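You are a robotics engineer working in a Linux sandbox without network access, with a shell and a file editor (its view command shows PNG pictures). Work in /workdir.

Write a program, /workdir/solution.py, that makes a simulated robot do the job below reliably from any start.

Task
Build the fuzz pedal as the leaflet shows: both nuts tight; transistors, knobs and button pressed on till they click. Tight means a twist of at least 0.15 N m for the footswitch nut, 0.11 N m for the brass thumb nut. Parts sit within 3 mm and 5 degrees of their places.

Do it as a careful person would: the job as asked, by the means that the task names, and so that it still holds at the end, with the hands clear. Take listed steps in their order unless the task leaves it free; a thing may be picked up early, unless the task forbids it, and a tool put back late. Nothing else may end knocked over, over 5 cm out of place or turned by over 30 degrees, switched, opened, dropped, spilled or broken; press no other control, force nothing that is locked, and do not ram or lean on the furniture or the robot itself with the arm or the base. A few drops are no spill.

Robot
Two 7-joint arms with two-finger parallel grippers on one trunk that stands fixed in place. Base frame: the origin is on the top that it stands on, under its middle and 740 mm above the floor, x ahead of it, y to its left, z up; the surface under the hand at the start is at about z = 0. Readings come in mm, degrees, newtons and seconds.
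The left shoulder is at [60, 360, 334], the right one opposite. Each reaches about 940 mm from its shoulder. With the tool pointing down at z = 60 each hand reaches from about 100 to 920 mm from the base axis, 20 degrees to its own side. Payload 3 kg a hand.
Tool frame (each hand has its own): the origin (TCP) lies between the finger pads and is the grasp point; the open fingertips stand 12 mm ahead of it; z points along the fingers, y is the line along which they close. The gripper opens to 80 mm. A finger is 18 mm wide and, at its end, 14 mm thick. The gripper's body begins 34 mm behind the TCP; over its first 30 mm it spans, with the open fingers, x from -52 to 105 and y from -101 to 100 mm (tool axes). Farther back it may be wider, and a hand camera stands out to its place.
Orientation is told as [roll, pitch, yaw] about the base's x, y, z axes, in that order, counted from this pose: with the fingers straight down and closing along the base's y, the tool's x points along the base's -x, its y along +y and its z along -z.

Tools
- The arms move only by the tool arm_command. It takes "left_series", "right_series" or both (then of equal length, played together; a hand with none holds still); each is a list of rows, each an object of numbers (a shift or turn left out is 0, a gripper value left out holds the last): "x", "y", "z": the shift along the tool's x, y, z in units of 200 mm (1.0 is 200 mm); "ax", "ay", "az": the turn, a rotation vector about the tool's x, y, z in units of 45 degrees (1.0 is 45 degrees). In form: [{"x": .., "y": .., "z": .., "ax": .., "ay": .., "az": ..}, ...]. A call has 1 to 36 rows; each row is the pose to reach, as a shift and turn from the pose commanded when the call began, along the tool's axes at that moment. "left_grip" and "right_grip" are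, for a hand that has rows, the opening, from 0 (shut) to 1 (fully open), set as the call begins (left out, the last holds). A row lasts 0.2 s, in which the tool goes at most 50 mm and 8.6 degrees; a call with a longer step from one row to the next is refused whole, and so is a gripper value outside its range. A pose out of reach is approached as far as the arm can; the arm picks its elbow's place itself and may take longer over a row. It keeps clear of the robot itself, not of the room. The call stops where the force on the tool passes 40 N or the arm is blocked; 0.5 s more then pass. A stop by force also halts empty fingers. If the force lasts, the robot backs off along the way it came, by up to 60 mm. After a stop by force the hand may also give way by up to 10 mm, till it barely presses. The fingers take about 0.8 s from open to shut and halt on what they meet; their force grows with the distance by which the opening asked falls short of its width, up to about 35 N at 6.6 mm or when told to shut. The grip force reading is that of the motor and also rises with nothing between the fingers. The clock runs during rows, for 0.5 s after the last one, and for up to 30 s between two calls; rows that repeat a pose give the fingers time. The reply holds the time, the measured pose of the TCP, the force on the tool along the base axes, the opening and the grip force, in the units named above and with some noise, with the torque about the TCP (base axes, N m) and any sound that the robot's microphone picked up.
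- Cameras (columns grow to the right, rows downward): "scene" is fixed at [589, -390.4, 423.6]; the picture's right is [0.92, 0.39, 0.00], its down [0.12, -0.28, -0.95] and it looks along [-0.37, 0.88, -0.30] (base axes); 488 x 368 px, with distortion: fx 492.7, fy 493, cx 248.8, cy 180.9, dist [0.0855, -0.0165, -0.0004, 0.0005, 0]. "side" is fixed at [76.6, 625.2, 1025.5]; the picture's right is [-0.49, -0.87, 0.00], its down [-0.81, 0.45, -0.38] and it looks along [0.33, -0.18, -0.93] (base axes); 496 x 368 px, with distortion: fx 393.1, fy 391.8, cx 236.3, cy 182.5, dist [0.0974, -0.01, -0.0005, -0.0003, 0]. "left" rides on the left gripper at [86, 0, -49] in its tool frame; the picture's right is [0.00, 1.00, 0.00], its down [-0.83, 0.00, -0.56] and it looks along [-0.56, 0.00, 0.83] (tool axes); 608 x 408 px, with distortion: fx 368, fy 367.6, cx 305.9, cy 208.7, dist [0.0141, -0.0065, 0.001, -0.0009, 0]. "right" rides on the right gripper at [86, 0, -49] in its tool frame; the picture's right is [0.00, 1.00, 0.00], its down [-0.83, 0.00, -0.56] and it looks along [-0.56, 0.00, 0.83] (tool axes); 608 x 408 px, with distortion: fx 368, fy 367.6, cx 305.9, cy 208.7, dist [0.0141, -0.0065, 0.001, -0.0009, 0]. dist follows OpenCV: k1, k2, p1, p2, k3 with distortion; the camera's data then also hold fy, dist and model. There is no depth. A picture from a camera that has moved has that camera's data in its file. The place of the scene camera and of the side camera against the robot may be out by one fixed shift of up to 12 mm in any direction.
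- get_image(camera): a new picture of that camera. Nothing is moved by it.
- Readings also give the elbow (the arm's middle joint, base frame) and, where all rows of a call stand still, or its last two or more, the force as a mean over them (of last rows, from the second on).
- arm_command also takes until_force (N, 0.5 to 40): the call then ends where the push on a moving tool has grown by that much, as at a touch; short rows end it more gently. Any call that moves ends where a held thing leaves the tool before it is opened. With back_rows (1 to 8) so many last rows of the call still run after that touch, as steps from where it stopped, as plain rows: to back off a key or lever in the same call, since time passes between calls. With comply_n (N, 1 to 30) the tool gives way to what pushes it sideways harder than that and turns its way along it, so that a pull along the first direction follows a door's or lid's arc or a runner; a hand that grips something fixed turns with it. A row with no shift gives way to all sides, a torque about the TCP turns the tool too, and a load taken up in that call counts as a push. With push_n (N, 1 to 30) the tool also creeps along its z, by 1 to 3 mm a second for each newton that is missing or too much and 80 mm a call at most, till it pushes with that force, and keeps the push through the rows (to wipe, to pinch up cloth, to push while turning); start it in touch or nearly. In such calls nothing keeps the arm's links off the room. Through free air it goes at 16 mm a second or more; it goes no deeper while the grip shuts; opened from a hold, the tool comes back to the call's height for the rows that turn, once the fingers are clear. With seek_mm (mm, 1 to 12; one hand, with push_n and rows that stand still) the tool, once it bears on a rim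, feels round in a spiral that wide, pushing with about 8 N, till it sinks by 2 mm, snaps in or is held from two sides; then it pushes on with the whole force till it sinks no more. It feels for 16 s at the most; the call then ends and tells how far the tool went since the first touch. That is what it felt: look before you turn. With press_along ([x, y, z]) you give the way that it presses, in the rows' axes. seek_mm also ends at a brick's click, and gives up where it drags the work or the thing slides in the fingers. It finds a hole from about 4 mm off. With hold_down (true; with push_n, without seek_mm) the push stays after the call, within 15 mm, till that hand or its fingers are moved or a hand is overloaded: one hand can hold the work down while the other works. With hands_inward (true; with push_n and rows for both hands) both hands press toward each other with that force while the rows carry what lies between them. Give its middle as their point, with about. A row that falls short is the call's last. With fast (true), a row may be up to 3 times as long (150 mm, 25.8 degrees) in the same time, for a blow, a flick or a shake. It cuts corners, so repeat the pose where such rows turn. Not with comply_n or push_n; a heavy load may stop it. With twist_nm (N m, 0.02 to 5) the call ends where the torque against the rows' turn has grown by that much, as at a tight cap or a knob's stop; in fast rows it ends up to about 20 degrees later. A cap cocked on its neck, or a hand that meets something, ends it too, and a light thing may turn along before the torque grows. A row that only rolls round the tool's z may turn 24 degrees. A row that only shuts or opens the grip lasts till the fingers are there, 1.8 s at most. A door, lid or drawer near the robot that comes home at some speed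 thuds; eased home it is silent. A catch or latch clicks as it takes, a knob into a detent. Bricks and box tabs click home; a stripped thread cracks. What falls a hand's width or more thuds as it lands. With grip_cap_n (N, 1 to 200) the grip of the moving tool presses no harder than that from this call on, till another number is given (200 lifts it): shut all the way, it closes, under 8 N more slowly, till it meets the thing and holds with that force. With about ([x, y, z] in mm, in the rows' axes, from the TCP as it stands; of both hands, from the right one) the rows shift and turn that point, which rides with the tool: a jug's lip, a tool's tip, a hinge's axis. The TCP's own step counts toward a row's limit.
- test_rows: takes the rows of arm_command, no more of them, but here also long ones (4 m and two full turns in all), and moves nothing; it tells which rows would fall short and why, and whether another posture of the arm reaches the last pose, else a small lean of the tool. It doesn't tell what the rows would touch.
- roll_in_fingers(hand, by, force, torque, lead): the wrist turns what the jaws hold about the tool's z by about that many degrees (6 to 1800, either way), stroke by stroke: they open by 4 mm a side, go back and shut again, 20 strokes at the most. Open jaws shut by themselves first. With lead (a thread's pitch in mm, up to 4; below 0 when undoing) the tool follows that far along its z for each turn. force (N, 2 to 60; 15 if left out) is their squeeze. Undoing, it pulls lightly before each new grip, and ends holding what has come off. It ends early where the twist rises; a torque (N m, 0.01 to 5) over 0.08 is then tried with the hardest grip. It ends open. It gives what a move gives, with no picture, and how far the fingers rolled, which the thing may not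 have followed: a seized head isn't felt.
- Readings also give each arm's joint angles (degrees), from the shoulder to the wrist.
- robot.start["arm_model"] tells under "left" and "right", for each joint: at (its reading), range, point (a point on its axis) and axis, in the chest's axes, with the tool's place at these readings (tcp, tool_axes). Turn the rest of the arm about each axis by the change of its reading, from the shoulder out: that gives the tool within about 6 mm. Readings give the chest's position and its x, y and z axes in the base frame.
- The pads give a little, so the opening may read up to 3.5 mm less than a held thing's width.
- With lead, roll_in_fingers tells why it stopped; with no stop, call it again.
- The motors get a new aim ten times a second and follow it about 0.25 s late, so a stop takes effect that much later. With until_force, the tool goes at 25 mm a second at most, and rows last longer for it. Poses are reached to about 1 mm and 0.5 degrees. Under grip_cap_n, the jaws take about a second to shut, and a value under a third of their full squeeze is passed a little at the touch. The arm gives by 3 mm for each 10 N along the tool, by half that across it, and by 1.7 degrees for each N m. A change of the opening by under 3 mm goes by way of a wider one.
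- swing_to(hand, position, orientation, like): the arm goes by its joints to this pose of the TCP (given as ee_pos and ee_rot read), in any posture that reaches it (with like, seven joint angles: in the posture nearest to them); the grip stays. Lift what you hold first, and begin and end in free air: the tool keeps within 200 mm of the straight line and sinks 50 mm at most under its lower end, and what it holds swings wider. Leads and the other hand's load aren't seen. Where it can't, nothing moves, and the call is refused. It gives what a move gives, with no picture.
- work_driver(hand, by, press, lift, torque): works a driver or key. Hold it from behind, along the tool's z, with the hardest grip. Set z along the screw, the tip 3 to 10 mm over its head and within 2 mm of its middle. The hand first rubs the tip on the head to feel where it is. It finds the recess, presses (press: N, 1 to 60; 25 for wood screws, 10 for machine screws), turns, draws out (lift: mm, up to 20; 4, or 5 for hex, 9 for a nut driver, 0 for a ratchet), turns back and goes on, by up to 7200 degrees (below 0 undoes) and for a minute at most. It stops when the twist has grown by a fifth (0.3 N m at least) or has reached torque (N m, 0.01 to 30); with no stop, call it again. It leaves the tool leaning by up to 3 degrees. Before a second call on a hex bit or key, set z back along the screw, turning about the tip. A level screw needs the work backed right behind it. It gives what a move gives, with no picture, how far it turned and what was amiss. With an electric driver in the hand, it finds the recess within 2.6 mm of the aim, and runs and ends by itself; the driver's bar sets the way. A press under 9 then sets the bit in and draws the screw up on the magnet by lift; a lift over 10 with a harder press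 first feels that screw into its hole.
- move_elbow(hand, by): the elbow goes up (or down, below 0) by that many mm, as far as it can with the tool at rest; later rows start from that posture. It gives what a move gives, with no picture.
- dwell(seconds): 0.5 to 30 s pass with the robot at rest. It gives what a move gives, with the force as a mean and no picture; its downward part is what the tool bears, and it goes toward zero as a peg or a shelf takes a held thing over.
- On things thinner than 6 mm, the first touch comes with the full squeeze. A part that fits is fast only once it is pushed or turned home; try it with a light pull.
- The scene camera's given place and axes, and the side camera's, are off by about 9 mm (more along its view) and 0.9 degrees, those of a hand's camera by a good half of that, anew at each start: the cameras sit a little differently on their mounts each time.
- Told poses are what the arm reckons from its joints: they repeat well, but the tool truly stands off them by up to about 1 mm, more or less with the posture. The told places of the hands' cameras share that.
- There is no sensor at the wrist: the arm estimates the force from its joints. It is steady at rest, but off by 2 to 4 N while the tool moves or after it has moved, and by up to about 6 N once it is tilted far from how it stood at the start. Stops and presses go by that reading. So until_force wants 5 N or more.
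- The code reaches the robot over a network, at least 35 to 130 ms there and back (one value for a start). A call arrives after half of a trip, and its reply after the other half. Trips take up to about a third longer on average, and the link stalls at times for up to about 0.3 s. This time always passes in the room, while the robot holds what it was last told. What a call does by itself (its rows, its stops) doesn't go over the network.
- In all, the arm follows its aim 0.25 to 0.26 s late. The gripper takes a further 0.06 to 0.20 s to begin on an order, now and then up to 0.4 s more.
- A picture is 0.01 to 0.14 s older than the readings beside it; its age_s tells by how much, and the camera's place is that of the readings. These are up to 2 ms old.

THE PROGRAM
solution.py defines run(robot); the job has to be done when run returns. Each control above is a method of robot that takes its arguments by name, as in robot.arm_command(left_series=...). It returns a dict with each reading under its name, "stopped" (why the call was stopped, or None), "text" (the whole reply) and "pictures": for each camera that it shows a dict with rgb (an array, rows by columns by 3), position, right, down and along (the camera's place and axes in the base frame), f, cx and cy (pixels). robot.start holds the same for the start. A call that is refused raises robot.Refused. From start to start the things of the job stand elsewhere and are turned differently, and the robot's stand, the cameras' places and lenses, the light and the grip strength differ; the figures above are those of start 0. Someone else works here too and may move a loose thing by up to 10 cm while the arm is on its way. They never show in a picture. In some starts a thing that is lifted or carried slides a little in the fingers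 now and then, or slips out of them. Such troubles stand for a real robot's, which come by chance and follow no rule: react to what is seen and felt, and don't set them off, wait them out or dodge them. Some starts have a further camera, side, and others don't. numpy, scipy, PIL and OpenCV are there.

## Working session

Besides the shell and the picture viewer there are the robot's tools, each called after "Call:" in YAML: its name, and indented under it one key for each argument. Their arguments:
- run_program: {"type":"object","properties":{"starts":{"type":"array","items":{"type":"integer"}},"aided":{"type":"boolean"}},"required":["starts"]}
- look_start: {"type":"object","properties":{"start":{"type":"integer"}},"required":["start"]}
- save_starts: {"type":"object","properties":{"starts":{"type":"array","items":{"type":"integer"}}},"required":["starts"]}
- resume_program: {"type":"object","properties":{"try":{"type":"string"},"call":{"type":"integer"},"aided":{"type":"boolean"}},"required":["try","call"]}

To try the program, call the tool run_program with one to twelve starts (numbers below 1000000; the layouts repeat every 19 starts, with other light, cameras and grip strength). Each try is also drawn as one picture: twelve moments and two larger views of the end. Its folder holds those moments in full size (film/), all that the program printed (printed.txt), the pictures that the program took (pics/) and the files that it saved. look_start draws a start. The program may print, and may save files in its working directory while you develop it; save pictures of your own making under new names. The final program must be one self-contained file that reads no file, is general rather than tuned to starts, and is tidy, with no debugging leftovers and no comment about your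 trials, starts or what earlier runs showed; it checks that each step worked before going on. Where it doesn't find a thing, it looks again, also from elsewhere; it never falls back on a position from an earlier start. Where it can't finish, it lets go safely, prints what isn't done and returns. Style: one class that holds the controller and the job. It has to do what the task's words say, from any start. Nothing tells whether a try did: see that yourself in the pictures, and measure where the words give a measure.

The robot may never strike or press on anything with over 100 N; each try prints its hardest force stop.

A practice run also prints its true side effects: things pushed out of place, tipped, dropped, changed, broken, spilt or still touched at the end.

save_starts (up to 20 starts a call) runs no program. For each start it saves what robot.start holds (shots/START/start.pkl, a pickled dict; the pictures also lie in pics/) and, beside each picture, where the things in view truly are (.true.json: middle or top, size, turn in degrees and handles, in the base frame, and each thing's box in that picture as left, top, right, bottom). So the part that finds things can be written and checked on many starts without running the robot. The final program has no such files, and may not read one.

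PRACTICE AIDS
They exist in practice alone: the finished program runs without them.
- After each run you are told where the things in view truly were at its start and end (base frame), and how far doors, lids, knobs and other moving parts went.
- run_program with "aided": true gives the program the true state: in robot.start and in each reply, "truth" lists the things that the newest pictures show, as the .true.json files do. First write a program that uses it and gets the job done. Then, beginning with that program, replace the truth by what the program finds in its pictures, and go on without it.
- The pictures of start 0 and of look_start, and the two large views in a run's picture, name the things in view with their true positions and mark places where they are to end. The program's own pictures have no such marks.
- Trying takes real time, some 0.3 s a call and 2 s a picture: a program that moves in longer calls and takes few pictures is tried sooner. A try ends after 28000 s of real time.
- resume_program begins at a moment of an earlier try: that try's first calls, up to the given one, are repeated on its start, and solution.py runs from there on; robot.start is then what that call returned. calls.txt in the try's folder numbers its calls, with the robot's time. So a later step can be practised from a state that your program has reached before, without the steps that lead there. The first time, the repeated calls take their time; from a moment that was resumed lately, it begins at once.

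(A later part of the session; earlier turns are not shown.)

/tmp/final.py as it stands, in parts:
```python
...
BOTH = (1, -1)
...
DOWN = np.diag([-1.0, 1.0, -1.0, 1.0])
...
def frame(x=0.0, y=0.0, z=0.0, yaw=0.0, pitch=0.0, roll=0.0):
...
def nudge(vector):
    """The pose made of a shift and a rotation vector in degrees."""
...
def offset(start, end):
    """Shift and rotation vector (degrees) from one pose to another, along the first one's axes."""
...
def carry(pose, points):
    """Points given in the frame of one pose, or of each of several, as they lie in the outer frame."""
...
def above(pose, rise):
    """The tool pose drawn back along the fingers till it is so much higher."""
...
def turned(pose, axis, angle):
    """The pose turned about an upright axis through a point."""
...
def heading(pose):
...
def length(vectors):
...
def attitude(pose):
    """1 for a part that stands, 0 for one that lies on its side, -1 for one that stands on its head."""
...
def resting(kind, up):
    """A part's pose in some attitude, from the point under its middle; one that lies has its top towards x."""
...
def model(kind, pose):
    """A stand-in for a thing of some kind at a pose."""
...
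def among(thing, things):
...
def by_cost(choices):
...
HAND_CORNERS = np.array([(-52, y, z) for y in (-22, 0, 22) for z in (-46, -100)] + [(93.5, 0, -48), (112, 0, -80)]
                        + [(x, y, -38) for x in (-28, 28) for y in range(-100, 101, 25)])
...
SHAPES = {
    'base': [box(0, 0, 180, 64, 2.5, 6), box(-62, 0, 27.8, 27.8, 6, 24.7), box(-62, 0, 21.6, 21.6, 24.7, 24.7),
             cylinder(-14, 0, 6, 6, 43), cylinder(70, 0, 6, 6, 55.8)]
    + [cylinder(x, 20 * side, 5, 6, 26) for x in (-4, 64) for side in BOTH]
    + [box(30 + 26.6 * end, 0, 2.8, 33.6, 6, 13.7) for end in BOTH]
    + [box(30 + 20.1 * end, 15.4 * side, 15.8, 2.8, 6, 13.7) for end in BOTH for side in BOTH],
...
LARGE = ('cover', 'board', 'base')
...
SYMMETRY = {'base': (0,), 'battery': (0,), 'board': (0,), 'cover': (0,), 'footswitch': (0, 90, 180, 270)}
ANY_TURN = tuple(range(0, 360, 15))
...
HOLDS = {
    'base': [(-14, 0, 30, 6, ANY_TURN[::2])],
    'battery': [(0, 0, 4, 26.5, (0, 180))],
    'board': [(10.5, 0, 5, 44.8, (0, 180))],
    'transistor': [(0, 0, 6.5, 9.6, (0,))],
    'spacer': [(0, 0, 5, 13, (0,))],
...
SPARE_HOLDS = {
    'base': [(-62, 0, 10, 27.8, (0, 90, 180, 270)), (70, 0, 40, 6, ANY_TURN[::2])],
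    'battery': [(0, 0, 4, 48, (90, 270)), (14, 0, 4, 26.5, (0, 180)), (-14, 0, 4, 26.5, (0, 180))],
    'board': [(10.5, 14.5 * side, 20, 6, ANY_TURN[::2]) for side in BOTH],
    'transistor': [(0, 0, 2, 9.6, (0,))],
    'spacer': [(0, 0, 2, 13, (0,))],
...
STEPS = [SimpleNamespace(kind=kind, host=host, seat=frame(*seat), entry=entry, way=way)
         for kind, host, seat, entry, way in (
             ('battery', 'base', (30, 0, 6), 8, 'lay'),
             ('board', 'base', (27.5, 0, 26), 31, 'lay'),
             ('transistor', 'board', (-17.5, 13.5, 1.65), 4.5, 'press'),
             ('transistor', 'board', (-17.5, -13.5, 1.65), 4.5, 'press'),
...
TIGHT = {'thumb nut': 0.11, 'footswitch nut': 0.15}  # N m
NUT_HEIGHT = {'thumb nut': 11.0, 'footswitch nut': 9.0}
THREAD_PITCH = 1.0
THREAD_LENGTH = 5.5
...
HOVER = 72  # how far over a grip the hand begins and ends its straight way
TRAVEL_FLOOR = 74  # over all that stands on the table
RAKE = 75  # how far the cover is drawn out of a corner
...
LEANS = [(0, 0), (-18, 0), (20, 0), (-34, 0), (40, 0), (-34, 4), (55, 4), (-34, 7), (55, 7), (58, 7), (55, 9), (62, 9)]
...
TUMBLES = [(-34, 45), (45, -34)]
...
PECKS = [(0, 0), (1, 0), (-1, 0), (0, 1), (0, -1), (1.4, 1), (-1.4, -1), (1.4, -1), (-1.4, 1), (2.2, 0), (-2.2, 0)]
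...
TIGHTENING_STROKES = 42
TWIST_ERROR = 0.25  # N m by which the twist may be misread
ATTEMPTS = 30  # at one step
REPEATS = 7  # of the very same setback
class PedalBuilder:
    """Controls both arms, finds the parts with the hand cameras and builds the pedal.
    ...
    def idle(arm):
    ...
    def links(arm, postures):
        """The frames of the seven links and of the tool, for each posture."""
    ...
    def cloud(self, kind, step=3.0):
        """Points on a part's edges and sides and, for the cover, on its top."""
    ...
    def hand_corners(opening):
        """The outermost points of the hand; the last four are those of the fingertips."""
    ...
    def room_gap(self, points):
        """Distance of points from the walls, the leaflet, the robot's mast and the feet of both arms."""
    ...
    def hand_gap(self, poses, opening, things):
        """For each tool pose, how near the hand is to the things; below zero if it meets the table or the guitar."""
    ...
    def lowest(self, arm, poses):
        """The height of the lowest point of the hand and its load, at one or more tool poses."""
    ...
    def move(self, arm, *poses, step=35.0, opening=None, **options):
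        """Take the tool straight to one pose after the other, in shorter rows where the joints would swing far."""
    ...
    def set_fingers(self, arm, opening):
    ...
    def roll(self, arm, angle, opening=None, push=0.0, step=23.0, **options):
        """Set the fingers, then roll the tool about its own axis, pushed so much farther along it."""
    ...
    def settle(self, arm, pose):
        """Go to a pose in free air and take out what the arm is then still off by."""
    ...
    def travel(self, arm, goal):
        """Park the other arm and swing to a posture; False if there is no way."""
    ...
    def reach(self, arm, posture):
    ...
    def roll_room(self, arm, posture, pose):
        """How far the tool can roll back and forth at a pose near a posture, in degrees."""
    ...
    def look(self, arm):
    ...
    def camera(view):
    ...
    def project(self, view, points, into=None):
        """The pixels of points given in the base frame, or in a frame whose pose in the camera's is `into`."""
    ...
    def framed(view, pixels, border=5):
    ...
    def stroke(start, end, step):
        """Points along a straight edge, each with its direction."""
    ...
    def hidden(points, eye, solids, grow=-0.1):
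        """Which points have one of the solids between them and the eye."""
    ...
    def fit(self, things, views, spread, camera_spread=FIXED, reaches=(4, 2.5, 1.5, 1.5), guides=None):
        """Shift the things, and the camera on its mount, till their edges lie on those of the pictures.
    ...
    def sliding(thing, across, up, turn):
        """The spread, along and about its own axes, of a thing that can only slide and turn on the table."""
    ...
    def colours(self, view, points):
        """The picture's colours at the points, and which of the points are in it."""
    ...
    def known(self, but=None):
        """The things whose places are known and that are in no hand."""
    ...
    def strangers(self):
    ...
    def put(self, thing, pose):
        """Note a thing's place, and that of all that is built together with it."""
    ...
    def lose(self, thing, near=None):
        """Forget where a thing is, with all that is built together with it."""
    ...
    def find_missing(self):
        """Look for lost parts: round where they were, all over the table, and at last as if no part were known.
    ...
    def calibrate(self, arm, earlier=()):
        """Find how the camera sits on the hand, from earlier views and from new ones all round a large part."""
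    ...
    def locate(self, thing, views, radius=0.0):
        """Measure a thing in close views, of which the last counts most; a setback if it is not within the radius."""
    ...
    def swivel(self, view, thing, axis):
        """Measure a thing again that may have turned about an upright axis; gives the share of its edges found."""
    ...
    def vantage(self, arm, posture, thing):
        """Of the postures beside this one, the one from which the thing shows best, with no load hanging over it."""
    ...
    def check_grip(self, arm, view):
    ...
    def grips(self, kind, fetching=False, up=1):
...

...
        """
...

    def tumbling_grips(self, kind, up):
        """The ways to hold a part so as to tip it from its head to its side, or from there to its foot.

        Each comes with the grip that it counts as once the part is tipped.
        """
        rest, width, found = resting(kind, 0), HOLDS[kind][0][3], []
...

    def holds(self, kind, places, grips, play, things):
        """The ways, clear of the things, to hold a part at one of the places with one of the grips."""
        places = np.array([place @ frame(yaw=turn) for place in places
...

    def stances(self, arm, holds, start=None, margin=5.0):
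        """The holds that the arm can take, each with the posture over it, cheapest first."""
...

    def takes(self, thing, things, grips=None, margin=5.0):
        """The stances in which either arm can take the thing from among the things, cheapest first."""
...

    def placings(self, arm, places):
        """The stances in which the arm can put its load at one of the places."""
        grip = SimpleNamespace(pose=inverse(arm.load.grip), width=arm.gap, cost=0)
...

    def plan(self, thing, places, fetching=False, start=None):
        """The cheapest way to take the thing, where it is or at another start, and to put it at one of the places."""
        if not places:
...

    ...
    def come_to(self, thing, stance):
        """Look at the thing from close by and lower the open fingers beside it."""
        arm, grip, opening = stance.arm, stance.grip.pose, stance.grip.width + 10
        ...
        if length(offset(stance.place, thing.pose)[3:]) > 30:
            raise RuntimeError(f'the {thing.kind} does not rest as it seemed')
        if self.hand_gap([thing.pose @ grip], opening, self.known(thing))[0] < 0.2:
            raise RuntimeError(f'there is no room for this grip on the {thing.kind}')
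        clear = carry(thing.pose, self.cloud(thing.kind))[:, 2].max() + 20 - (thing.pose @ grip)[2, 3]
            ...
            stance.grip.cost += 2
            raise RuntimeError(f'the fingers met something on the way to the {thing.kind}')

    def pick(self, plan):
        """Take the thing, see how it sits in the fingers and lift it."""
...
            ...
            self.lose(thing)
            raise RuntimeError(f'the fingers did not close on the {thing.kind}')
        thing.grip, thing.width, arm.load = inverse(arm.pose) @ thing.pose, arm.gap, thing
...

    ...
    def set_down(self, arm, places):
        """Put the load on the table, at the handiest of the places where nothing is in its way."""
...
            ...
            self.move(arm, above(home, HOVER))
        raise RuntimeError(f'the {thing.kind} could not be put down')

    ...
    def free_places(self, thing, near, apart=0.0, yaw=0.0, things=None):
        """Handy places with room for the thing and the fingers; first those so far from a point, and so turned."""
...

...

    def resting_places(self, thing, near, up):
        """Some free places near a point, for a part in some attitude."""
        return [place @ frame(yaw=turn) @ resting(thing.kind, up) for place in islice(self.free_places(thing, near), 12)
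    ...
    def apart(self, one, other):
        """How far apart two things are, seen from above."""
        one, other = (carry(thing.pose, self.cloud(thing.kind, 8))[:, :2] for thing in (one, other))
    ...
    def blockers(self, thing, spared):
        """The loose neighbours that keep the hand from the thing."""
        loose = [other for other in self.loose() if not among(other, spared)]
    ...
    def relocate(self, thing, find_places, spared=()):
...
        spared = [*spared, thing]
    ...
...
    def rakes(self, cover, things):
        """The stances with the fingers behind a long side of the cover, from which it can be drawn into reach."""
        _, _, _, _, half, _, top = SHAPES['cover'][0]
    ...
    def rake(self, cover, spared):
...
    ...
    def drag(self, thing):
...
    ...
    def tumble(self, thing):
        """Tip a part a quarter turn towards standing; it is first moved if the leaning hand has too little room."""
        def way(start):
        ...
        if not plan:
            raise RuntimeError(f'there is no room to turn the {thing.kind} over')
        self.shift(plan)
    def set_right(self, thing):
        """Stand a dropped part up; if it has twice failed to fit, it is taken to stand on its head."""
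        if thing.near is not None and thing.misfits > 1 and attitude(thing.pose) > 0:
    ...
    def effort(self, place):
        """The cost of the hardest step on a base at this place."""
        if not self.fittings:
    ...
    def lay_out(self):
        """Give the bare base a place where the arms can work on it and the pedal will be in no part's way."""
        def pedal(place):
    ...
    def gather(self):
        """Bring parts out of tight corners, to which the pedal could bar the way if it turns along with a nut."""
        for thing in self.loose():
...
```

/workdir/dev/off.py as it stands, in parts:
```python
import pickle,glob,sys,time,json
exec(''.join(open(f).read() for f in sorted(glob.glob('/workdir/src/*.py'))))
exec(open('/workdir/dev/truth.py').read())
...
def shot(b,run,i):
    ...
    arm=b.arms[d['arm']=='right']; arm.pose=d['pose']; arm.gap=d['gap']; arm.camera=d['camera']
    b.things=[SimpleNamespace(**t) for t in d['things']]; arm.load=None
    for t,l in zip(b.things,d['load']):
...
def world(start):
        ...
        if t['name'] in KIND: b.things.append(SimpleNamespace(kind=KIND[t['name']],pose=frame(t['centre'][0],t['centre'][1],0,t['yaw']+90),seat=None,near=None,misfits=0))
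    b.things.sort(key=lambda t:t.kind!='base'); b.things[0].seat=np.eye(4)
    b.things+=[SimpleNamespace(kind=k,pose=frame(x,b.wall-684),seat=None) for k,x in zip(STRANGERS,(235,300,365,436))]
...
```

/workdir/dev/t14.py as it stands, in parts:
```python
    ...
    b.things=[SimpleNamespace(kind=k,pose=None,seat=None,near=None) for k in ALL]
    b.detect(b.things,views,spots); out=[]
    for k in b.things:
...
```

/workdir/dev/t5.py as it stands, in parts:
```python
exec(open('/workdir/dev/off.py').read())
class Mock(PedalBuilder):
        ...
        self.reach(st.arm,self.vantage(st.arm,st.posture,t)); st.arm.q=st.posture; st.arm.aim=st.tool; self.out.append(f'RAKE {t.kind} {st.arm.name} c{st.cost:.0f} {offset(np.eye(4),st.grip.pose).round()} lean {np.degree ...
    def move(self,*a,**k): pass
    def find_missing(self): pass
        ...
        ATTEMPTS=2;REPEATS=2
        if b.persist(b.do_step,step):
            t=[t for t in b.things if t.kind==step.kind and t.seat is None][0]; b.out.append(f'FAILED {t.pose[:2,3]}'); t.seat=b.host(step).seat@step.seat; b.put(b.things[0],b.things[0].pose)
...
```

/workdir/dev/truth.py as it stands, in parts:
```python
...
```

```bash
cd /workdir/final && cat > 50_handle.py <<'E'
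    # ---------------------------------------------------------------- planning grips

    @cache
    def grips(self, kind, fetching=False, up=1):
        """The ways to hold a part in some attitude: the tool's pose in its frame, its width there, and a cost.

        For merely fetching the part, there are also spare holds and leaning ones.
        """
        holds, leans = HOLDS[kind], LEANS[:1]
        if fetching:
            holds, leans = holds + SPARE_HOLDS.get(kind, []), LEANS
        rest, highest, found = resting(kind, up), SHAPES[kind][0][6] - 3.5, []
        if not up:
            sides = [(holds[0][3], (0, 180))] + ([] if kind in SYMMETRY else [(-2 * rest[0, 3], (90, 270))])
            highest = rest[2, 3] - 3
            holds = [(0, 0, tips, width, turns) for tips in (1.5, highest) for width, turns in sides]
        for number, (x, y, tips, width, turns) in enumerate(holds):
            for lean, ahead in leans:
                tool = frame(ahead * np.sign(lean)) @ DOWN @ frame(pitch=lean)
                corner = carry(tool, np.array([(9, 0, 12), (-9, 0, 12)]))[:, 2].min()
                height = max(tips - corner, 2.5 - carry(tool, HAND_CORNERS)[:, 2].min())
                cost = (abs(lean) + abs(x)) / 20 + ahead + 0.3 * number
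                if height + corner <= max(tips, highest) + 0.5:
                    found += [SimpleNamespace(pose=inverse(rest) @ frame(x, y, height, turn) @ tool, width=width,
                                              cost=cost, tumbled=None) for turn in turns]
        part = model(kind, frame(y=self.wall) @ rest)
        return [grip for grip in found if self.hand_gap([part.pose @ grip.pose], grip.width + 10, [part])[0] > 0.5]

    def tumbling_grips(self, kind, up):
        """The ways to hold a part so as to tip it from its head to its side, or from there to its foot.

        Each comes with the grip that it counts as once the part is tipped.
        """
        rest, width, found = resting(kind, 0), HOLDS[kind][0][3], []
        radius, half = rest[2, 3], -rest[0, 3]
        for leans in TUMBLES:
            tools = np.array([DOWN @ frame(pitch=lean) for lean in leans])
            heights = np.maximum(1.2 - carry(tools, self.hand_corners(0))[..., 2].min(1), (radius, half + 2))
            ahead, along = np.linalg.solve(tools[:, 2, [0, 2]], heights - (radius, half + 3))
            low, high = tools @ frame(ahead, 0, along)
            poses = [inverse(rest) @ frame(z=radius, yaw=180 * (leans[0] < 0)) @ low, frame(z=half + 3) @ high]
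            before, after = poses if up == 0 else resting(kind, -1) @ poses[::-1]
            tumbled = SimpleNamespace(pose=after, width=width, cost=0)
            found.append(SimpleNamespace(pose=before, width=width, cost=0, tumbled=tumbled))
        return found

    def holds(self, kind, places, grips, play, things):
        """The ways, clear of the things, to hold a part at one of the places with one of the grips."""
        places = np.array([place @ frame(yaw=turn) for place in places
                           for turn in (SYMMETRY.get(kind, ANY_TURN) if attitude(place) else (0,))])
        found = []
        for grip in grips:
            tools = places @ grip.pose
            rises = (0, 10, 25) if tools[:, 2, 2].max() > -0.99 else (0,)
            gaps = np.min([self.hand_gap(above(tools, rise), grip.width + play, things) for rise in rises], 0)
            found += [SimpleNamespace(grip=grip, place=place, tool=tool, cost=grip.cost + 6 / (gap + 1))
                      for place, tool, gap in zip(places, tools, gaps) if gap > 0.7]
        return found

    def stances(self, arm, holds, start=None, margin=5.0):
        """The holds that the arm can take, each with the posture over it, cheapest first."""
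        options = self.options(arm, [hold.tool for hold in holds], HOVER, margin, start)
        return by_cost(SimpleNamespace(grip=holds[i].grip, place=holds[i].place, tool=holds[i].tool, arm=arm,
                                       posture=posture, cost=holds[i].cost + cost) for cost, i, posture in options)

    def takes(self, thing, things, grips=None, margin=5.0):
        """The stances in which either arm can take the thing from among the things, cheapest first."""
        grips = grips or self.grips(thing.kind, True, attitude(thing.pose))
        holds = self.holds(thing.kind, [thing.pose], grips, 10, things)
        found = [take for arm in self.arms for take in self.stances(arm, holds, margin=margin - 2 * self.whim)]
        for take in found:
            take.cost += 1.5 * self.idle(take.arm) + 3 * (not take.arm.calibrated)
        return by_cost(found)

    def placings(self, arm, places):
        """The stances in which the arm can put its load at one of the places."""
        grip = SimpleNamespace(pose=inverse(arm.load.grip), width=arm.gap, cost=0)
        return self.stances(arm, self.holds(arm.load.kind, places, [grip], 5, self.known()), arm.q)

    def plan(self, thing, places, fetching=False, start=None):
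        """The cheapest way to take the thing, where it is or at another start, and to put it at one of the places."""
        if not places:
            return None
        kind, origin, others = thing.kind, thing.pose if start is None else start, self.known(thing)
        up, best, seen = attitude(origin), None, set()
        grips = self.grips(kind, fetching, up) if attitude(places[0]) == up else self.tumbling_grips(kind, up)
        for take in self.takes(model(kind, origin), others, grips, 5 if fetching else 12):
            if (take.arm.name, id(take.grip)) in seen or (best and best.cost < take.cost + take.grip.cost + 1):
                continue
            seen.add((take.arm.name, id(take.grip)))
            holds = self.holds(kind, places, [take.grip.tumbled or take.grip], 5, others)
            puts = self.stances(take.arm, holds, take.posture)
            if puts and (not best or take.cost + puts[0].cost < best.cost):
                best = SimpleNamespace(cost=take.cost + puts[0].cost, thing=thing, take=take, put=puts[0])
        return best

    # ---------------------------------------------------------------- picking and putting down

    def come_to(self, thing, stance):
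        """Look at the thing from close by and lower the open fingers beside it."""
        arm, grip, opening = stance.arm, stance.grip.pose, stance.grip.width + 10
        if not arm.calibrated or arm.misses > 2:
            self.calibrate(arm)
        self.put(thing, stance.place)
        self.reach(arm, self.vantage(arm, stance.posture, thing))
        views = [self.look(arm)]
        self.locate(thing, views, 12)
        if length(offset(stance.place, thing.pose)[3:]) > 30:
            raise RuntimeError(f'the {thing.kind} does not rest as it seemed')
        if self.hand_gap([thing.pose @ grip], opening, self.known(thing))[0] < 0.2:
            raise RuntimeError(f'there is no room for this grip on the {thing.kind}')
        clear = carry(thing.pose, self.cloud(thing.kind))[:, 2].max() + 20 - (thing.pose @ grip)[2, 3]
        self.move(arm, above(thing.pose @ grip, HOVER), above(thing.pose @ grip, clear), opening=opening)
        self.locate(thing, views + [self.look(arm)])
        self.move(arm, above(thing.pose @ grip, clear - 2), thing.pose @ grip, until_force=10)
        if length(offset(thing.pose @ grip, arm.pose)[:3]) > 2.5:
            arm.refused.append(stance.posture)
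            stance.grip.cost += 2
            raise RuntimeError(f'the fingers met something on the way to the {thing.kind}')

    def pick(self, plan):
        """Take the thing, see how it sits in the fingers and lift it."""
        thing, arm, grip = plan.thing, plan.take.arm, plan.take.grip
        self.come_to(thing, plan.take)
        self.set_fingers(arm, 0)
        if not grip.width - 3.5 < arm.gap < grip.width + 1.5:
            self.set_fingers(arm, grip.width + 10)
            self.lose(thing)
            raise RuntimeError(f'the fingers did not close on the {thing.kind}')
        thing.grip, thing.width, arm.load = inverse(arm.pose) @ thing.pose, arm.gap, thing
        thing.origin, thing.returns, thing.slide = thing.pose, 0, 0.0
        squeezed = np.r_[1.5 * np.abs(thing.grip[1, :3]), 0, 0, 0]
        self.fit([thing], [self.look(arm)], self.sliding(thing, 0.1, 1, 2) + squeezed)
        thing.grip = inverse(arm.pose) @ thing.pose
        if grip.tumbled:
            thing.grip, thing.origin = inverse(grip.tumbled.pose), plan.put.place
        self.move(arm, above(arm.aim, HOVER))

    def release(self, arm):
        thing, arm.load = arm.load, None
        self.put(thing, arm.pose @ thing.grip)
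        self.set_fingers(arm, arm.gap + 5)
        self.move(arm, above(arm.aim, HOVER))

    def set_down(self, arm, places):
        """Put the load on the table, at the handiest of the places where nothing is in its way."""
        thing, visited = arm.load, []
        for stance in self.placings(arm, places):
            if len(visited) == 3 or any(length(stance.place[:3, 3] - old) < 10 for old in visited):
                continue
            visited.append(stance.place[:3, 3])
            if not self.travel(arm, stance.posture):
                continue
            thing.pose, by_a_pin = arm.pose @ thing.grip, thing.kind in LARGE and arm.gap < 10
            if by_a_pin and self.swivel(self.look(arm), thing, arm.pose[:3, 3]) > 0.5:
                thing.grip = inverse(arm.pose) @ thing.pose
            home = stance.place @ inverse(thing.grip)
            self.move(arm, above(home, HOVER), above(home, 14 + thing.slide))
            self.move(arm, frame(z=4) @ home, frame(z=-5) @ home, step=2.5, until_force=7)
            if arm.pose[2, 3] - home[2, 3] < 7 + thing.slide:
                self.release(arm)
                self.put(thing, stance.place)
                return
            self.move(arm, above(home, HOVER))
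        raise RuntimeError(f'the {thing.kind} could not be put down')

    def shift(self, plan):
        self.pick(plan)
        self.set_down(plan.take.arm, [plan.put.place])

    # ---------------------------------------------------------------- making room

    def free_places(self, thing, near, apart=0.0, yaw=0.0, things=None):
        """Handy places with room for the thing and the fingers; first those so far from a point, and so turned."""
        def cells(points):
            return (points[..., :2] / 3 + 150).astype(np.int32)

        floor = np.ones((500, 500), np.uint8)
        for other in things or self.known(thing) + self.reserved:
            cv2.fillConvexPoly(floor, cv2.convexHull(cells(carry(other.pose, self.cloud(other.kind, 8)))), 0)
        floor = 3 * cv2.distanceTransform(floor, cv2.DIST_L2, 5)
        spots = np.array([(x, y) for x in range(170, 470, 15) for y in np.arange(self.wall - 640, self.wall - 110, 15)])
        turns = range(-180, 180, 30) if len(SYMMETRY.get(thing.kind, ())) == 1 else (0,)
        places = np.tile([frame(yaw=yaw + turn) for turn in turns], (len(spots), 1, 1))
        places[:, :2, 3] = np.repeat(spots, len(turns), 0)
        a, b = SHAPES[thing.kind][0][3:5]
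        sole = [(x, y, 0) for x in np.linspace(-a, a, int(a / 6) + 2) for y in np.linspace(-b, b, int(b / 6) + 2)]
        columns, rows = np.moveaxis(cells(carry(places, np.array(sole))), -1, 0)
        room = floor[rows, columns].min(1)
        cramped = (130 - self.room_gap(carry(places, np.array([(-a, 0, 90), (a, 0, 90)]))).min(1)).clip(0)
        merit = np.minimum(room, 40) - 0.5 * cramped - 0.1 * np.abs(length(places[:, :2, 3] - near[:2]) - apart)
        merit = np.where(room > 14, merit - 0.05 * np.abs(np.tile(turns, len(spots))), -np.inf)
        ends = carry(places, np.array([(a, 0, 0)]))[:, 0]
        while np.isfinite(merit.max()):
            yield places[merit.argmax()]
            merit[length(ends - ends[merit.argmax()]) < 50] = -np.inf

    def resting_places(self, thing, near, up):
        """Some free places near a point, for a part in some attitude."""
        return [place @ frame(yaw=turn) @ resting(thing.kind, up) for place in islice(self.free_places(thing, near), 12)
                for turn in ((0,) if up else range(0, 360, 45))]

    def apart(self, one, other):
        """How far apart two things are, seen from above."""
        one, other = (carry(thing.pose, self.cloud(thing.kind, 8))[:, :2] for thing in (one, other))
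        return length(one[:, None] - other).min()

    def blockers(self, thing, spared):
        """The loose neighbours that keep the hand from the thing."""
        loose = [other for other in self.loose() if not among(other, spared)]
        staying = [other for other in self.known(thing) if not among(other, loose)]
        if not self.takes(thing, staying):
            return []
        for other in sorted(loose, key=lambda other: -self.apart(thing, other)):
            if self.takes(thing, staying + [other]):
                staying.append(other)
        return [other for other in loose if not among(other, staying)]

    def relocate(self, thing, find_places, spared=()):
        """Move a thing to one of the first places found, after what is in the hand's way; False if there is no way."""
        spared = [*spared, thing]
        for _ in range(4):
            if self.takes(thing, self.known(thing)):
                places = iter(find_places())
                while some := list(islice(places, 3)):
                    if plan := self.plan(thing, some, True):
                        self.shift(plan)
                        return True
                return False
            freed = any(self.set_aside(other, thing.pose, 280, spared) for other in self.blockers(thing, spared))
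            if not (freed or (thing.kind == 'cover' and self.rake(thing, spared))):
                break
        return False

    def set_aside(self, thing, pose, apart, spared=()):
        """Move a thing to a free place about so far from a pose; False if there is no way."""
        return self.relocate(thing, lambda: self.free_places(thing, pose[:3, 3], apart), spared)

    def rakes(self, cover, things):
        """The stances with the fingers behind a long side of the cover, from which it can be drawn into reach."""
        _, _, _, _, half, _, top = SHAPES['cover'][0]
        sides = [side for side in BOTH if self.takes(model('cover', cover.pose @ frame(0, -side * RAKE)), things)]
        grips = [SimpleNamespace(pose=frame(along, side * (half + 11.5), top + 3, 90 * side) @ DOWN @ frame(pitch=lean),
                                 pull=-side * RAKE, width=64, cost=abs(along) / 10 - lean / 10)
                 for side in sides for along in (0, -15, 15, -30, 30) for lean in (0, -18, -30, -35, -40)]
        holds = self.holds('cover', [cover.pose], grips, 10, things + [cover])
        return by_cost(stance for arm in self.arms for stance in self.stances(arm, holds))

    def rake(self, cover, spared):
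        """Draw the cover away from what keeps the hand from gripping it; False if there is no way."""
        def in_the_way(thing):
            return (min(self.apart(thing, each) for each in lane) < 15
                    or self.hand_gap(places @ grip.pose, grip.width + 10, [thing]).min() < 3)

        stances = self.rakes(cover, [other for other in self.known(cover) if not among(other, self.loose())])
        if not stances:
            return False
        arm, grip, reserved = stances[0].arm, stances[0].grip, self.reserved
        places = np.array([cover.pose @ frame(0, grip.pull * share) for share in np.linspace(0, 1.2, 7)])
        lane = [model('cover', place) for place in places]
        self.reserved = reserved + lane
        cleared = all(self.set_aside(other, places[-1], 280, spared)
                      for other in self.loose() if other is not cover and in_the_way(other))
        self.reserved = reserved
        if cleared:
            self.come_to(cover, stances[0])
            cover.pose = cover.pose @ frame(0, grip.pull)
            self.move(arm, cover.pose @ grip.pose, step=5, until_force=15)
            self.move(arm, frame(z=TRAVEL_FLOOR - 30) @ arm.aim)
        return cleared

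    def drag(self, thing):
        """Slide the pedal over the table, away from a part to which it bars the way; False if there is no way."""
        def shifted(part, shift):
            return model(part.kind, frame(*shift) @ part.pose)

        def frees(shift):
            lane = [shifted(self.base, share) for share in np.linspace(0, shift, int(length(shift) / 8))]
            return (all(self.apart(other, each) > min(6, self.apart(other, self.base) - 1)
                        for other in self.loose() + fixed for each in lane)
                    and self.room_gap(carry(lane[-1].pose, self.cloud('base', 8))).min() > 10
                    and self.takes(thing, fixed + [shifted(part, shift) for part in built])
                    and self.effort(lane[-1].pose) < 12)

        built, fixed = self.built(), [other for other in self.strangers() if other.pose is not None]
        if self.takes(thing, fixed + built) or not self.takes(thing, fixed):
            return False
        handle = next(part for kind in LARGE for part in built if part.kind == kind)
        shifts = [carry(frame(yaw=turn), np.array([far, 0, 0])) for far in (50, 90, 130) for turn in range(0, 360, 30)]
        for shift in filter(frees, shifts):
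            if plan := self.plan(handle, [shifted(handle, shift).pose], True):
                arm, grip = plan.take.arm, plan.take.grip
                self.come_to(handle, plan.take)
                self.set_fingers(arm, 0)
                self.move(arm, frame(*shift[:2], 1) @ arm.aim, step=5, until_force=25)
                self.put(handle, arm.pose @ inverse(grip.pose))
                self.set_fingers(arm, grip.width + 8)
                self.move(arm, above(arm.aim, HOVER))
                return True
        return False

    def tumble(self, thing):
        """Tip a part a quarter turn towards standing; it is first moved if the leaning hand has too little room."""
        def way(start):
            plan = self.plan(thing, self.resting_places(thing, start[:3, 3], up + 1)[:24 if up else 4], start=start)
            return plan if plan and plan.cost < 9 + 4 * self.whim else None

        def roomy_places():
            return filter(way, self.resting_places(thing, thing.pose[:3, 3], up))

        up = attitude(thing.pose)
        if not way(thing.pose) and not self.relocate(thing, roomy_places):
            self.drag(thing)
        plan = way(thing.pose)
        if not plan:
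            raise RuntimeError(f'there is no room to turn the {thing.kind} over')
        self.shift(plan)

    def set_right(self, thing):
        """Stand a dropped part up; if it has twice failed to fit, it is taken to stand on its head."""
        if thing.near is not None and thing.misfits > 1 and attitude(thing.pose) > 0:
            if thing.pose[2, 3] > 5:
                self.set_aside(thing, thing.pose, 120)
            thing.pose, thing.misfits = thing.pose @ resting(thing.kind, -1), 0
        while attitude(thing.pose) < 1:
            self.tumble(thing)

    def effort(self, place):
        """The cost of the hardest step on a base at this place."""
        if not self.fittings:
            built = [model('base', np.eye(4))]
            for step in STEPS:
                seat = next(thing.pose for thing in built if thing.kind == step.host) @ step.seat
                holds = self.holds(step.kind, [seat], self.grips(step.kind), 5, built)
                self.fittings.append(np.array([hold.tool for hold in holds]))
                built.append(model(step.kind, seat))
        hardest = 0.0
        for step, tools in zip(STEPS, self.fittings):
            easiest, wanted = 99.0, 10 if step.way == 'screw' else 1
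            for arm in self.arms[::-1]:
                if easiest > max(hardest, 4) and hardest < 99:
                    options = self.options(arm, place @ tools, HOVER, 15)
                    easiest = min(easiest, options[wanted - 1][0]) if len(options) >= wanted else easiest
            hardest = max(hardest, easiest)
        return hardest

    def lay_out(self):
        """Give the bare base a place where the arms can work on it and the pedal will be in no part's way."""
        def pedal(place):
            return [model('cover', place @ frame(z=z)) for z in (0, 22)]

        def hindered(things):
            return [thing for thing, ways in zip(loose, takes) if ways and not any(
                self.hand_gap([take.tool], take.grip.width + 10, things)[0] > 2 for take in ways)]

        def trouble(place):
            trapped = sum(among(thing, stuck) for thing in hindered([model('base', place)]))
            moves = 2 * len(hindered(pedal(place))) + 2.5 * (place is not base.pose)
            return max(self.effort(place), 4) + moves + 30 * trapped

        base, loose, self.reserved = self.base, self.loose(), []
        takes = [self.takes(thing, [other for other in self.known(base) if not among(other, loose)]) for thing in loose]
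        stuck, places = hindered([base]), [base.pose]
        if trouble(base.pose) > 6.5:
            large = [thing for thing in self.known(base) if thing.kind in LARGE or thing.kind not in HOLDS]
            for things in (self.known(base), large):
                free = islice(self.free_places(base, base.pose[:3, 3], 0, heading(base.pose), things), 80)
                places += islice((place for place in free if self.effort(place) < 12), 6)
        for place in sorted(places, key=trouble)[:6]:
            self.reserved, staying = pedal(place), place is base.pose
            under = [] if staying else [thing for thing in loose if self.apart(thing, self.reserved[0]) < 12]
            blocking = hindered(self.reserved) + under
            movers = [thing for thing in loose if among(thing, blocking) and not among(thing, stuck)]
            if all(self.set_aside(thing, place, 200) for thing in movers) and (
                    staying or self.relocate(base, lambda: [place])):
                for thing in stuck:
                    self.set_aside(thing, place, 200)
                break
        self.reserved = []

    def gather(self):
        """Bring parts out of tight corners, to which the pedal could bar the way if it turns along with a nut."""
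        for thing in self.loose():
            if not self.takes(thing, self.known(thing), self.grips(thing.kind)):
                self.set_aside(thing, self.base.pose, 190)

E
cat > 60_job.py <<'E'
    # ---------------------------------------------------------------- laying in and pressing on

    def lower(self, arm, home, force):
        """Go straight down till home or a touch; gives how far short of home it ended, and whether a click came."""
        sink = arm.pose[2, 3] - home[2, 3] + 0.3 * force + 1.5
        heard = self.move(arm, frame(z=-sink) @ arm.aim, step=2.5, until_force=force)['text']
        return arm.pose[2, 3] - home[2, 3], 'snap' in heard or 'click' in heard

    def feel_in(self, arm, home, step, forces):
        """Lower the held part into its seat, trying close by where it meets a rim; tells whether a click came."""
        short = 0.0
        for x, y in PECKS:
            if x or y:
                self.settle(arm, frame(z=short + 2.5) @ home @ frame(x, y))
            for force in forces:
                short, clicked = self.lower(arm, home, force)
                if clicked or short < 2:
                    return clicked
        raise RuntimeError(f'the {step.kind} did not go in')

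    def lay(self, arm, thing, home, step):
        """Lower the part into its seat, let go, and see that it sits there; gives its pose on its host."""
        if arm.load:
            self.feel_in(arm, home, step, (7,))
            self.release(arm)
        else:
            self.move(arm, frame(z=HOVER) @ home)
        host = self.host(step)
        seats = [step.seat @ frame(yaw=turn) for turn in SYMMETRY.get(thing.kind, ANY_TURN)]
        seat = min(seats, key=lambda pose: abs(offset(host.pose @ pose, thing.pose)[5]))
        thing.pose = host.pose @ seat
        self.move(arm, self.links(arm, self.vantage(arm, arm.q, thing))[0, 7])
        share, _ = self.fit([thing], [self.look(arm)], (1.5, 1.5, 1, 0, 0, 2), reaches=(6, 4, 2.5, 1.5))
        error = offset(host.pose @ seat, thing.pose)
        if share < 0.3 or length(error[:3]) > 3:
            self.lose(thing)
            raise RuntimeError(f'the {step.kind} is not in its seat')
        return seat @ nudge(error * (1, 1, 0, 0, 0, 1)) if thing.kind in LARGE else seat

    def press(self, arm, thing, home, step):
        """Push the part on till it clicks: in the fingers or, once it stands free and straight, with their tips."""
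        clicked = False
        if arm.load:
            clicked = self.feel_in(arm, home, step, (7, 13)) or self.lower(arm, home, 13)[1]
            self.release(arm)
        if not clicked:
            top = frame(z=SHAPES[thing.kind][0][6] - HOLDS[thing.kind][0][2]) @ home
            self.move(arm, frame(z=16) @ top)
            self.set_fingers(arm, 0)
            clicked = any(self.lower(arm, top, force)[1] for force in (9, 17, 26))
            self.move(arm, frame(z=HOVER) @ top)
        if not clicked:
            raise RuntimeError(f'the {thing.kind} did not click')
        return step.seat

    # ---------------------------------------------------------------- screwing

    def doubt(self, nut, reason):
        """A setback after which the nut no longer counts as built in."""
        nut.seat = None
        self.lose(nut)
        raise RuntimeError(reason)

    def wind(self, arm, start, nut, angle, twist, step=23.0):
        """Grip the nut, turn it while pressing down a little, let go and go to the next stroke's start.

        Gives the angle, and whether the twist ended the stroke.
        """
        width, first = HOLDS[nut.kind][0][3], arm.aim
        reply = self.roll(arm, angle, opening=0, push=1.5, step=step, twist_nm=twist)
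        done, held = (offset(first, arm.pose)[5] + 40) % 360 - 40, abs(arm.gap - width + 1) < 2.5
        self.roll(arm, offset(first, start)[5] - done, opening=width + 6, push=-3)
        arm.aim = arm.pose
        self.move(arm, start)
        if not held:
            self.doubt(nut, f'the fingers did not close on the {nut.kind}')
        return done, bool(reply['stopped'])

    def play_under(self, arm, start, nut):
        """Feel for the top of the nut and of the cover beside it.

        Gives how far the nut still stands over the cover, and the pose, just clear of the cover, to turn it from.
        """
        bore, levels = 2 * SHAPES[nut.kind][1][3], []
        for opening in (bore + 2, HOLDS[nut.kind][0][3] + 6):
            self.move(arm, frame(z=17) @ start)
            self.set_fingers(arm, opening)
            self.move(arm, frame(z=-10) @ start, step=1.5, until_force=8)
            levels.append(arm.pose[2, 3])
        play, start = levels[0] - levels[1] - NUT_HEIGHT[nut.kind], frame(z=levels[1] + 3.5 - start[2, 3]) @ start
        self.move(arm, start)
        if play < -3:
            self.doubt(nut, f'the {nut.kind} is not on its thread')
        return play, start

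    def turn_of(self, view, cover, axis):
        """By how much the cover has turned about an upright axis, told from what is yellow in the picture."""
        def likeness(turn):
            local = carry(inverse(turned(cover.pose, axis, turn)), points)
            return np.corrcoef(self.hidden(local[1:], local[0], SHAPES['cover']), yellow)[0, 1]

        steps = np.arange(-300, 300, 4.0)
        table = np.stack(np.meshgrid(steps + axis[0], steps + axis[1], 0), -1).reshape(-1, 3)
        rgb, seen = self.colours(view, table)
        seen &= self.framed(view, self.project(view, table) * (1, 1.25))
        yellow = np.log((rgb[seen, 1] + 4) / (rgb[seen, 2] + 4))
        points = np.vstack([self.camera(view)[:3, 3], table[seen]])
        best = max(range(-180, 180, 6), key=likeness)
        best = max(range(best - 5, best + 6), key=likeness)
        if not likeness(best) > 0.55:
            self.lose(cover)
            raise RuntimeError('the cover is not where it was')
        return best

    def run_down(self, arm, start, nut, angle, stroke):
        """Turn the nut by an angle, and on till little play is left under it; gives what `play_under` last gave."""
        for _ in range(5):
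            while angle > 20:
                angle -= max(self.wind(arm, start, nut, min(angle, stroke), TIGHT[nut.kind] + 0.1)[0], 30)
            play, start = self.play_under(arm, start, nut)
            if play < 1.1:
                return play, start
            angle = 360 * (play - 0.7) / THREAD_PITCH
        raise RuntimeError(f'the {nut.kind} does not run down its thread')

    def tighten(self, arm, start, nut, cover, play, stroke):
        """Tighten the nut in short, slow strokes with the whole strength of the grip.

        The twist is read too roughly to go by alone. So the strokes go on well past the seat, unless the twist
        rises far over that of a tight nut or the pedal, which is pressed on the table, turns along. They take the
        nut from changing sides, which keeps the pedal from creeping away under the hand.
        """
        axis, sides, stops = start[:3, 3], range(0, int(np.clip(stroke - 20, 1, 110)), 35), 0
        first = self.turn_of(self.look(arm), cover, axis)
        for number in range(TIGHTENING_STROKES + int(18 * play / THREAD_PITCH)):
            after = start @ frame(yaw=sides[(number + 1) % len(sides)])
            stops += self.wind(arm, after, nut, 20, TIGHT[nut.kind] + TWIST_ERROR, step=2.5)[1]
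            turn = self.turn_of(self.look(arm), cover, axis)
            if first - turn > 15 or stops > 2:
                break
        if abs(turn) > 6:
            self.put(cover, turned(cover.pose, axis, turn))

    def screw(self, arm, nut, home, step):
        """Start the nut on its thread, run it down, tighten it and feel that it bears on the cover."""
        cover, angle = self.host(step), 0
        back, forth = self.roll_room(arm, arm.q, home)
        start, in_hand = frame(z=3) @ home @ frame(yaw=back), bool(arm.load)
        if in_hand:
            self.feel_in(arm, frame(z=THREAD_LENGTH) @ home, step, (9,))
        nut.pose, nut.seat, arm.load = cover.pose @ step.seat, cover.seat @ step.seat, None
        if in_hand:
            self.wind(arm, start, nut, forth, TIGHT[nut.kind] + 0.1)
            angle = 250 - forth
        play, start = self.run_down(arm, start, nut, angle, forth - back)
        self.tighten(arm, start, nut, cover, play, forth - back)
        if self.play_under(arm, start, nut)[0] > 0.7:
            raise RuntimeError(f'the {nut.kind} is not all the way down')
        self.move(arm, above(arm.aim, HOVER))
        return step.seat

    # ---------------------------------------------------------------- the job

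    def fetch(self, step):
        """Take a loose part for the step in a grip that allows to fit it, moving it first if need be; gives the arm."""
        def bring_out(thing):
            def places():
                return self.free_places(thing, seat[:3, 3], yaw=heading(seat))

            def suitable():
                return (place for place in places() if self.plan(thing, [seat], start=place))

            return self.relocate(thing, suitable) or self.relocate(thing, places) or self.drag(thing)

        loose = [thing for thing in self.loose() if thing.kind == step.kind]
        for _ in range(4):
            seat = self.host(step).pose @ step.seat
            if plans := by_cost(plan for thing in loose if (plan := self.plan(thing, [seat]))):
                self.pick(plans[0])
                return plans[0].take.arm
            if not any(map(bring_out, sorted(loose, key=lambda thing: not self.takes(thing, self.known(thing))))):
                break
        raise RuntimeError(f'the {step.kind} is out of reach')

    def seat_stances(self, arm, step):
        """The stances in which the arm can bring its load, or else its open fingers, to the step's seat."""
        seats = [self.host(step).pose @ step.seat]
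        if arm.load:
            return self.placings(arm, seats)
        others = [thing for thing in self.known() if thing.kind != step.kind or thing.seat is not None]
        return self.stances(arm, self.holds(step.kind, seats, self.grips(step.kind)[:1], 6, others))

    def approach(self, arm, step):
        """Bring the hand just over the step's seat, measuring seat and grip twice; gives the tool's pose at home."""
        def home():
            return host.pose @ seat @ (inverse(arm.load.grip) if arm.load else grip.pose)

        def measure(radius):
            views.append(self.look(arm))
            self.locate(host, views, radius)
            if arm.load:
                self.check_grip(arm, views[-1])

        def awkwardness(stance):
            return stance.cost - np.ptp(self.roll_room(arm, stance.posture, stance.tool)) / 40

        host, grip, stances, views = self.host(step), self.grips(step.kind)[0], self.seat_stances(arm, step), []
        if not stances:
            raise RuntimeError(f'the hand cannot get at the seat of the {step.kind}')
        best = min(stances[:8], key=awkwardness) if step.way == 'screw' else stances[0]
        seat, opening = inverse(host.pose) @ best.place, None if arm.load else grip.width + 6
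        self.reach(arm, self.vantage(arm, best.posture, host))
        measure(12)
        self.move(arm, frame(z=HOVER) @ home(), frame(z=step.entry + 6) @ home(), opening=opening)
        measure(0)
        self.settle(arm, frame(z=step.entry + 3) @ home())
        return home()

    def waiting(self, step):
        """A part that already stands on the step's seat, if there is one."""
        seats = [self.host(step).pose @ step.seat @ frame(yaw=turn) for turn in SYMMETRY.get(step.kind, ANY_TURN)]
        for thing in (thing for thing in self.known() if thing.kind == step.kind):
            if any((np.abs(offset(seat, thing.pose)) < (3.5, 3.5, 9, 8, 8, 8)).all() for seat in seats):
                return thing
        return None

    def do_step(self, step):
        """Fit the step's part; one that already stands on its seat is left there at the first go, and a nut always."""
        def awkwardness(arm):
            return min([stance.cost for stance in self.seat_stances(arm, step)], default=99) + 9 * (not arm.calibrated)

        self.find_missing()
        for thing in self.loose():
            self.set_right(thing)
        thing = self.waiting(step)
        if thing and (step.way == 'screw' or step is not self.resumed):
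            arm, self.resumed = min(self.arms, key=awkwardness), step
        else:
            if step is STEPS[0]:
                self.lay_out()
            if step.way == 'screw':
                self.gather()
            arm = self.fetch(step)
            thing = arm.load
        host, home = self.host(step), self.approach(arm, step)
        if step.way != 'lay':
            thing.misfits += 1
        fit_on = {'lay': self.lay, 'press': self.press, 'screw': self.screw}[step.way]
        thing.seat = host.seat @ fit_on(arm, thing, home, step)
        self.put(host, host.pose)

    def put_back(self, arm):
        """Put the load where it came from; failing that at a free place, and in the end straight down."""
        thing = arm.load
        thing.returns += 1
        if thing.returns == 1:
            self.set_down(arm, [thing.origin])
        elif thing.returns < 4:
            self.set_down(arm, self.resting_places(thing, arm.pose[:3, 3], attitude(thing.origin)))
        else:
            self.move(arm, frame(z=-self.lowest(arm, arm.pose) - 3) @ arm.aim, step=2.5, until_force=7)
            self.release(arm)
            self.lose(thing)

    def recover(self):
        """Draw the hands up out of the work and put back what they hold."""
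        for arm in self.arms:
            rise = TRAVEL_FLOOR + 4 - self.lowest(arm, arm.pose)
            if rise > 7:
                if not arm.load:
                    self.set_fingers(arm, arm.gap + 6)
                try:
                    self.move(arm, above(arm.aim, rise))
                except RuntimeError:
                    if self.whim < 3:
                        raise
                    self.reach(arm, arm.parked)
            if arm.load:
                self.put_back(arm)

    def park(self):
        for arm in sorted(self.arms, key=lambda arm: arm.pose[2, 3]):
            self.reach(arm, arm.parked)

    def persist(self, action, *arguments):
        """Do something, starting afresh after each setback of whatever kind; False if it never worked."""
        setbacks = []
        for arm in self.arms:
            arm.refused.clear()
        while len(setbacks) < ATTEMPTS and (len(setbacks) < REPEATS or len(set(setbacks[-REPEATS:])) > 1):
            self.whim = min(len(setbacks), 3)
            try:
                if setbacks:
                    self.recover()
                action(*arguments)
                return True
            except Exception as setback:
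                print(f'Setback: {setback}.')
                setbacks.append(str(setback))
        return False

    def build(self):
        if self.persist(self.find_all):
            while self.todo and self.persist(self.do_step, self.todo[0]):
                print(f'Fitted the {self.todo.pop(0).kind}.')
        if self.todo:
            self.persist(self.recover)
            print(f'Not done: {", ".join(step.kind for step in self.todo)}.')
        if not self.persist(self.park):
            print('Not done: the hands are not parked.')


def run(robot):
    PedalBuilder(robot).build()
E
cd /workdir; cat final/*.py > /tmp/final.py; python3 -m py_compile /tmp/final.py; wc /tmp/final.py; awk 'length>120{print FILENAME":"FNR": "length}' final/*.py
```

```text
  2182  15256 121201 /tmp/final.py
```

```bash
cd /workdir; sed -e "s#/workdir/src/\*.py#/workdir/final/*.py#" -e "s#b.things\[0\].seat=np.eye(4)#b.base=b.things[0]; b.base.seat=np.eye(4)#" -e "s#b.things=\[SimpleNamespace(\*\*t) for t in d\['things'\]\]; arm.load=None#b.things=[SimpleNamespace(**t) for t in d['things']]; b.base=b.things[0]; arm.load=None#" dev/off.py > dev/off2.py
sed -e "s#dev/off.py#dev/off2.py#" -e "s#    b.detect(b.things,views,spots); out=\[\]#    b.candidates=[]; b.base=b.things[13]; S0=b.sightings; b.sightings=lambda *a:(lambda r:(b.candidates.extend(r),r)[1])(S0(*a)); b.detect(b.things,views,spots); out=[]#" dev/t14.py > dev/t14b.py
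sed -e "s#dev/off.py#dev/off2.py#" -e "s#if b.persist(b.do_step,step):#if not b.persist(b.do_step,step):#" -e "s#    def move(self,\*a,\*\*k): pass#    def move(self,*a,**k): pass\n    def set_fingers(self,*a): pass#" dev/t5.py > dev/t5b.py
sed -e "s#t5.py#t5b.py#" -e "s#/tmp/m_#/tmp/n_#g" dev/all5.sh > dev/all5b.sh
S=$(ls runs/*/survey.pkl | sed -E 's/.*start([0-9]+).*/\1/' | sort -nu | head -6 | tr '\n' ' '); echo $S
export OMP_NUM_THREADS=1 OPENBLAS_NUM_THREADS=1
(python3 dev/t14.py $S > /tmp/a.txt 2>&1 &  python3 dev/t14b.py $S > /tmp/b.txt 2>&1; wait); sed -i -E 's/ [0-9]+s / /' /tmp/a.txt /tmp/b.txt; diff /tmp/a.txt /tmp/b.txt && echo same; head -4 /tmp/b.txt | cut -c1-250
```

```text
19 20 21 37 38 41
same
start 19 !!MISS base [224. 680.] [] bay 86![3.27 1.08] 0 bod 74![ 2.65 -3.21] 1 !!MISS spacer [439. 616.] [] !!MISS spacer [382. 512.] [] foh 63![ 3.75 -4.17] 1 !!MISS cover [398. 704.] [] trr 89![0.9  3.27] -0 !!MISS knob [211. 530.] [] trr 83![4.27
    false [('guitar switch tip', [262.0, -207.0], 0.44), ('battery', [218.0, 27.0], 0.36)]
start 20 bae 66 bay 67 bod 64 spr 68 spr 80 foh 44 cor 81 trr 86 knb 77 trr 89 knb 73 fot 61 tht 85 bun 72 gub 53 gub 52 gub 53 gup 65 
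    false [('button', [583.0, 443.0], 0.39), ('button', [592.0, 451.0], 0.26)]
```

```bash
cd /workdir; bash dev/all5b.sh > /tmp/new5.txt; bash dev/all5.sh > /tmp/old5.txt; sed -i -E 's/\([0-9]+s\)//' /tmp/new5.txt /tmp/old5.txt; diff /tmp/old5.txt /tmp/new5.txt | cut -c1-500 && echo done; wc -l /tmp/new5.txt
```

```text
Still running in the background as job /tmp/bash_jobs.1000/6bc39fe57fdc (pid 28668).
```

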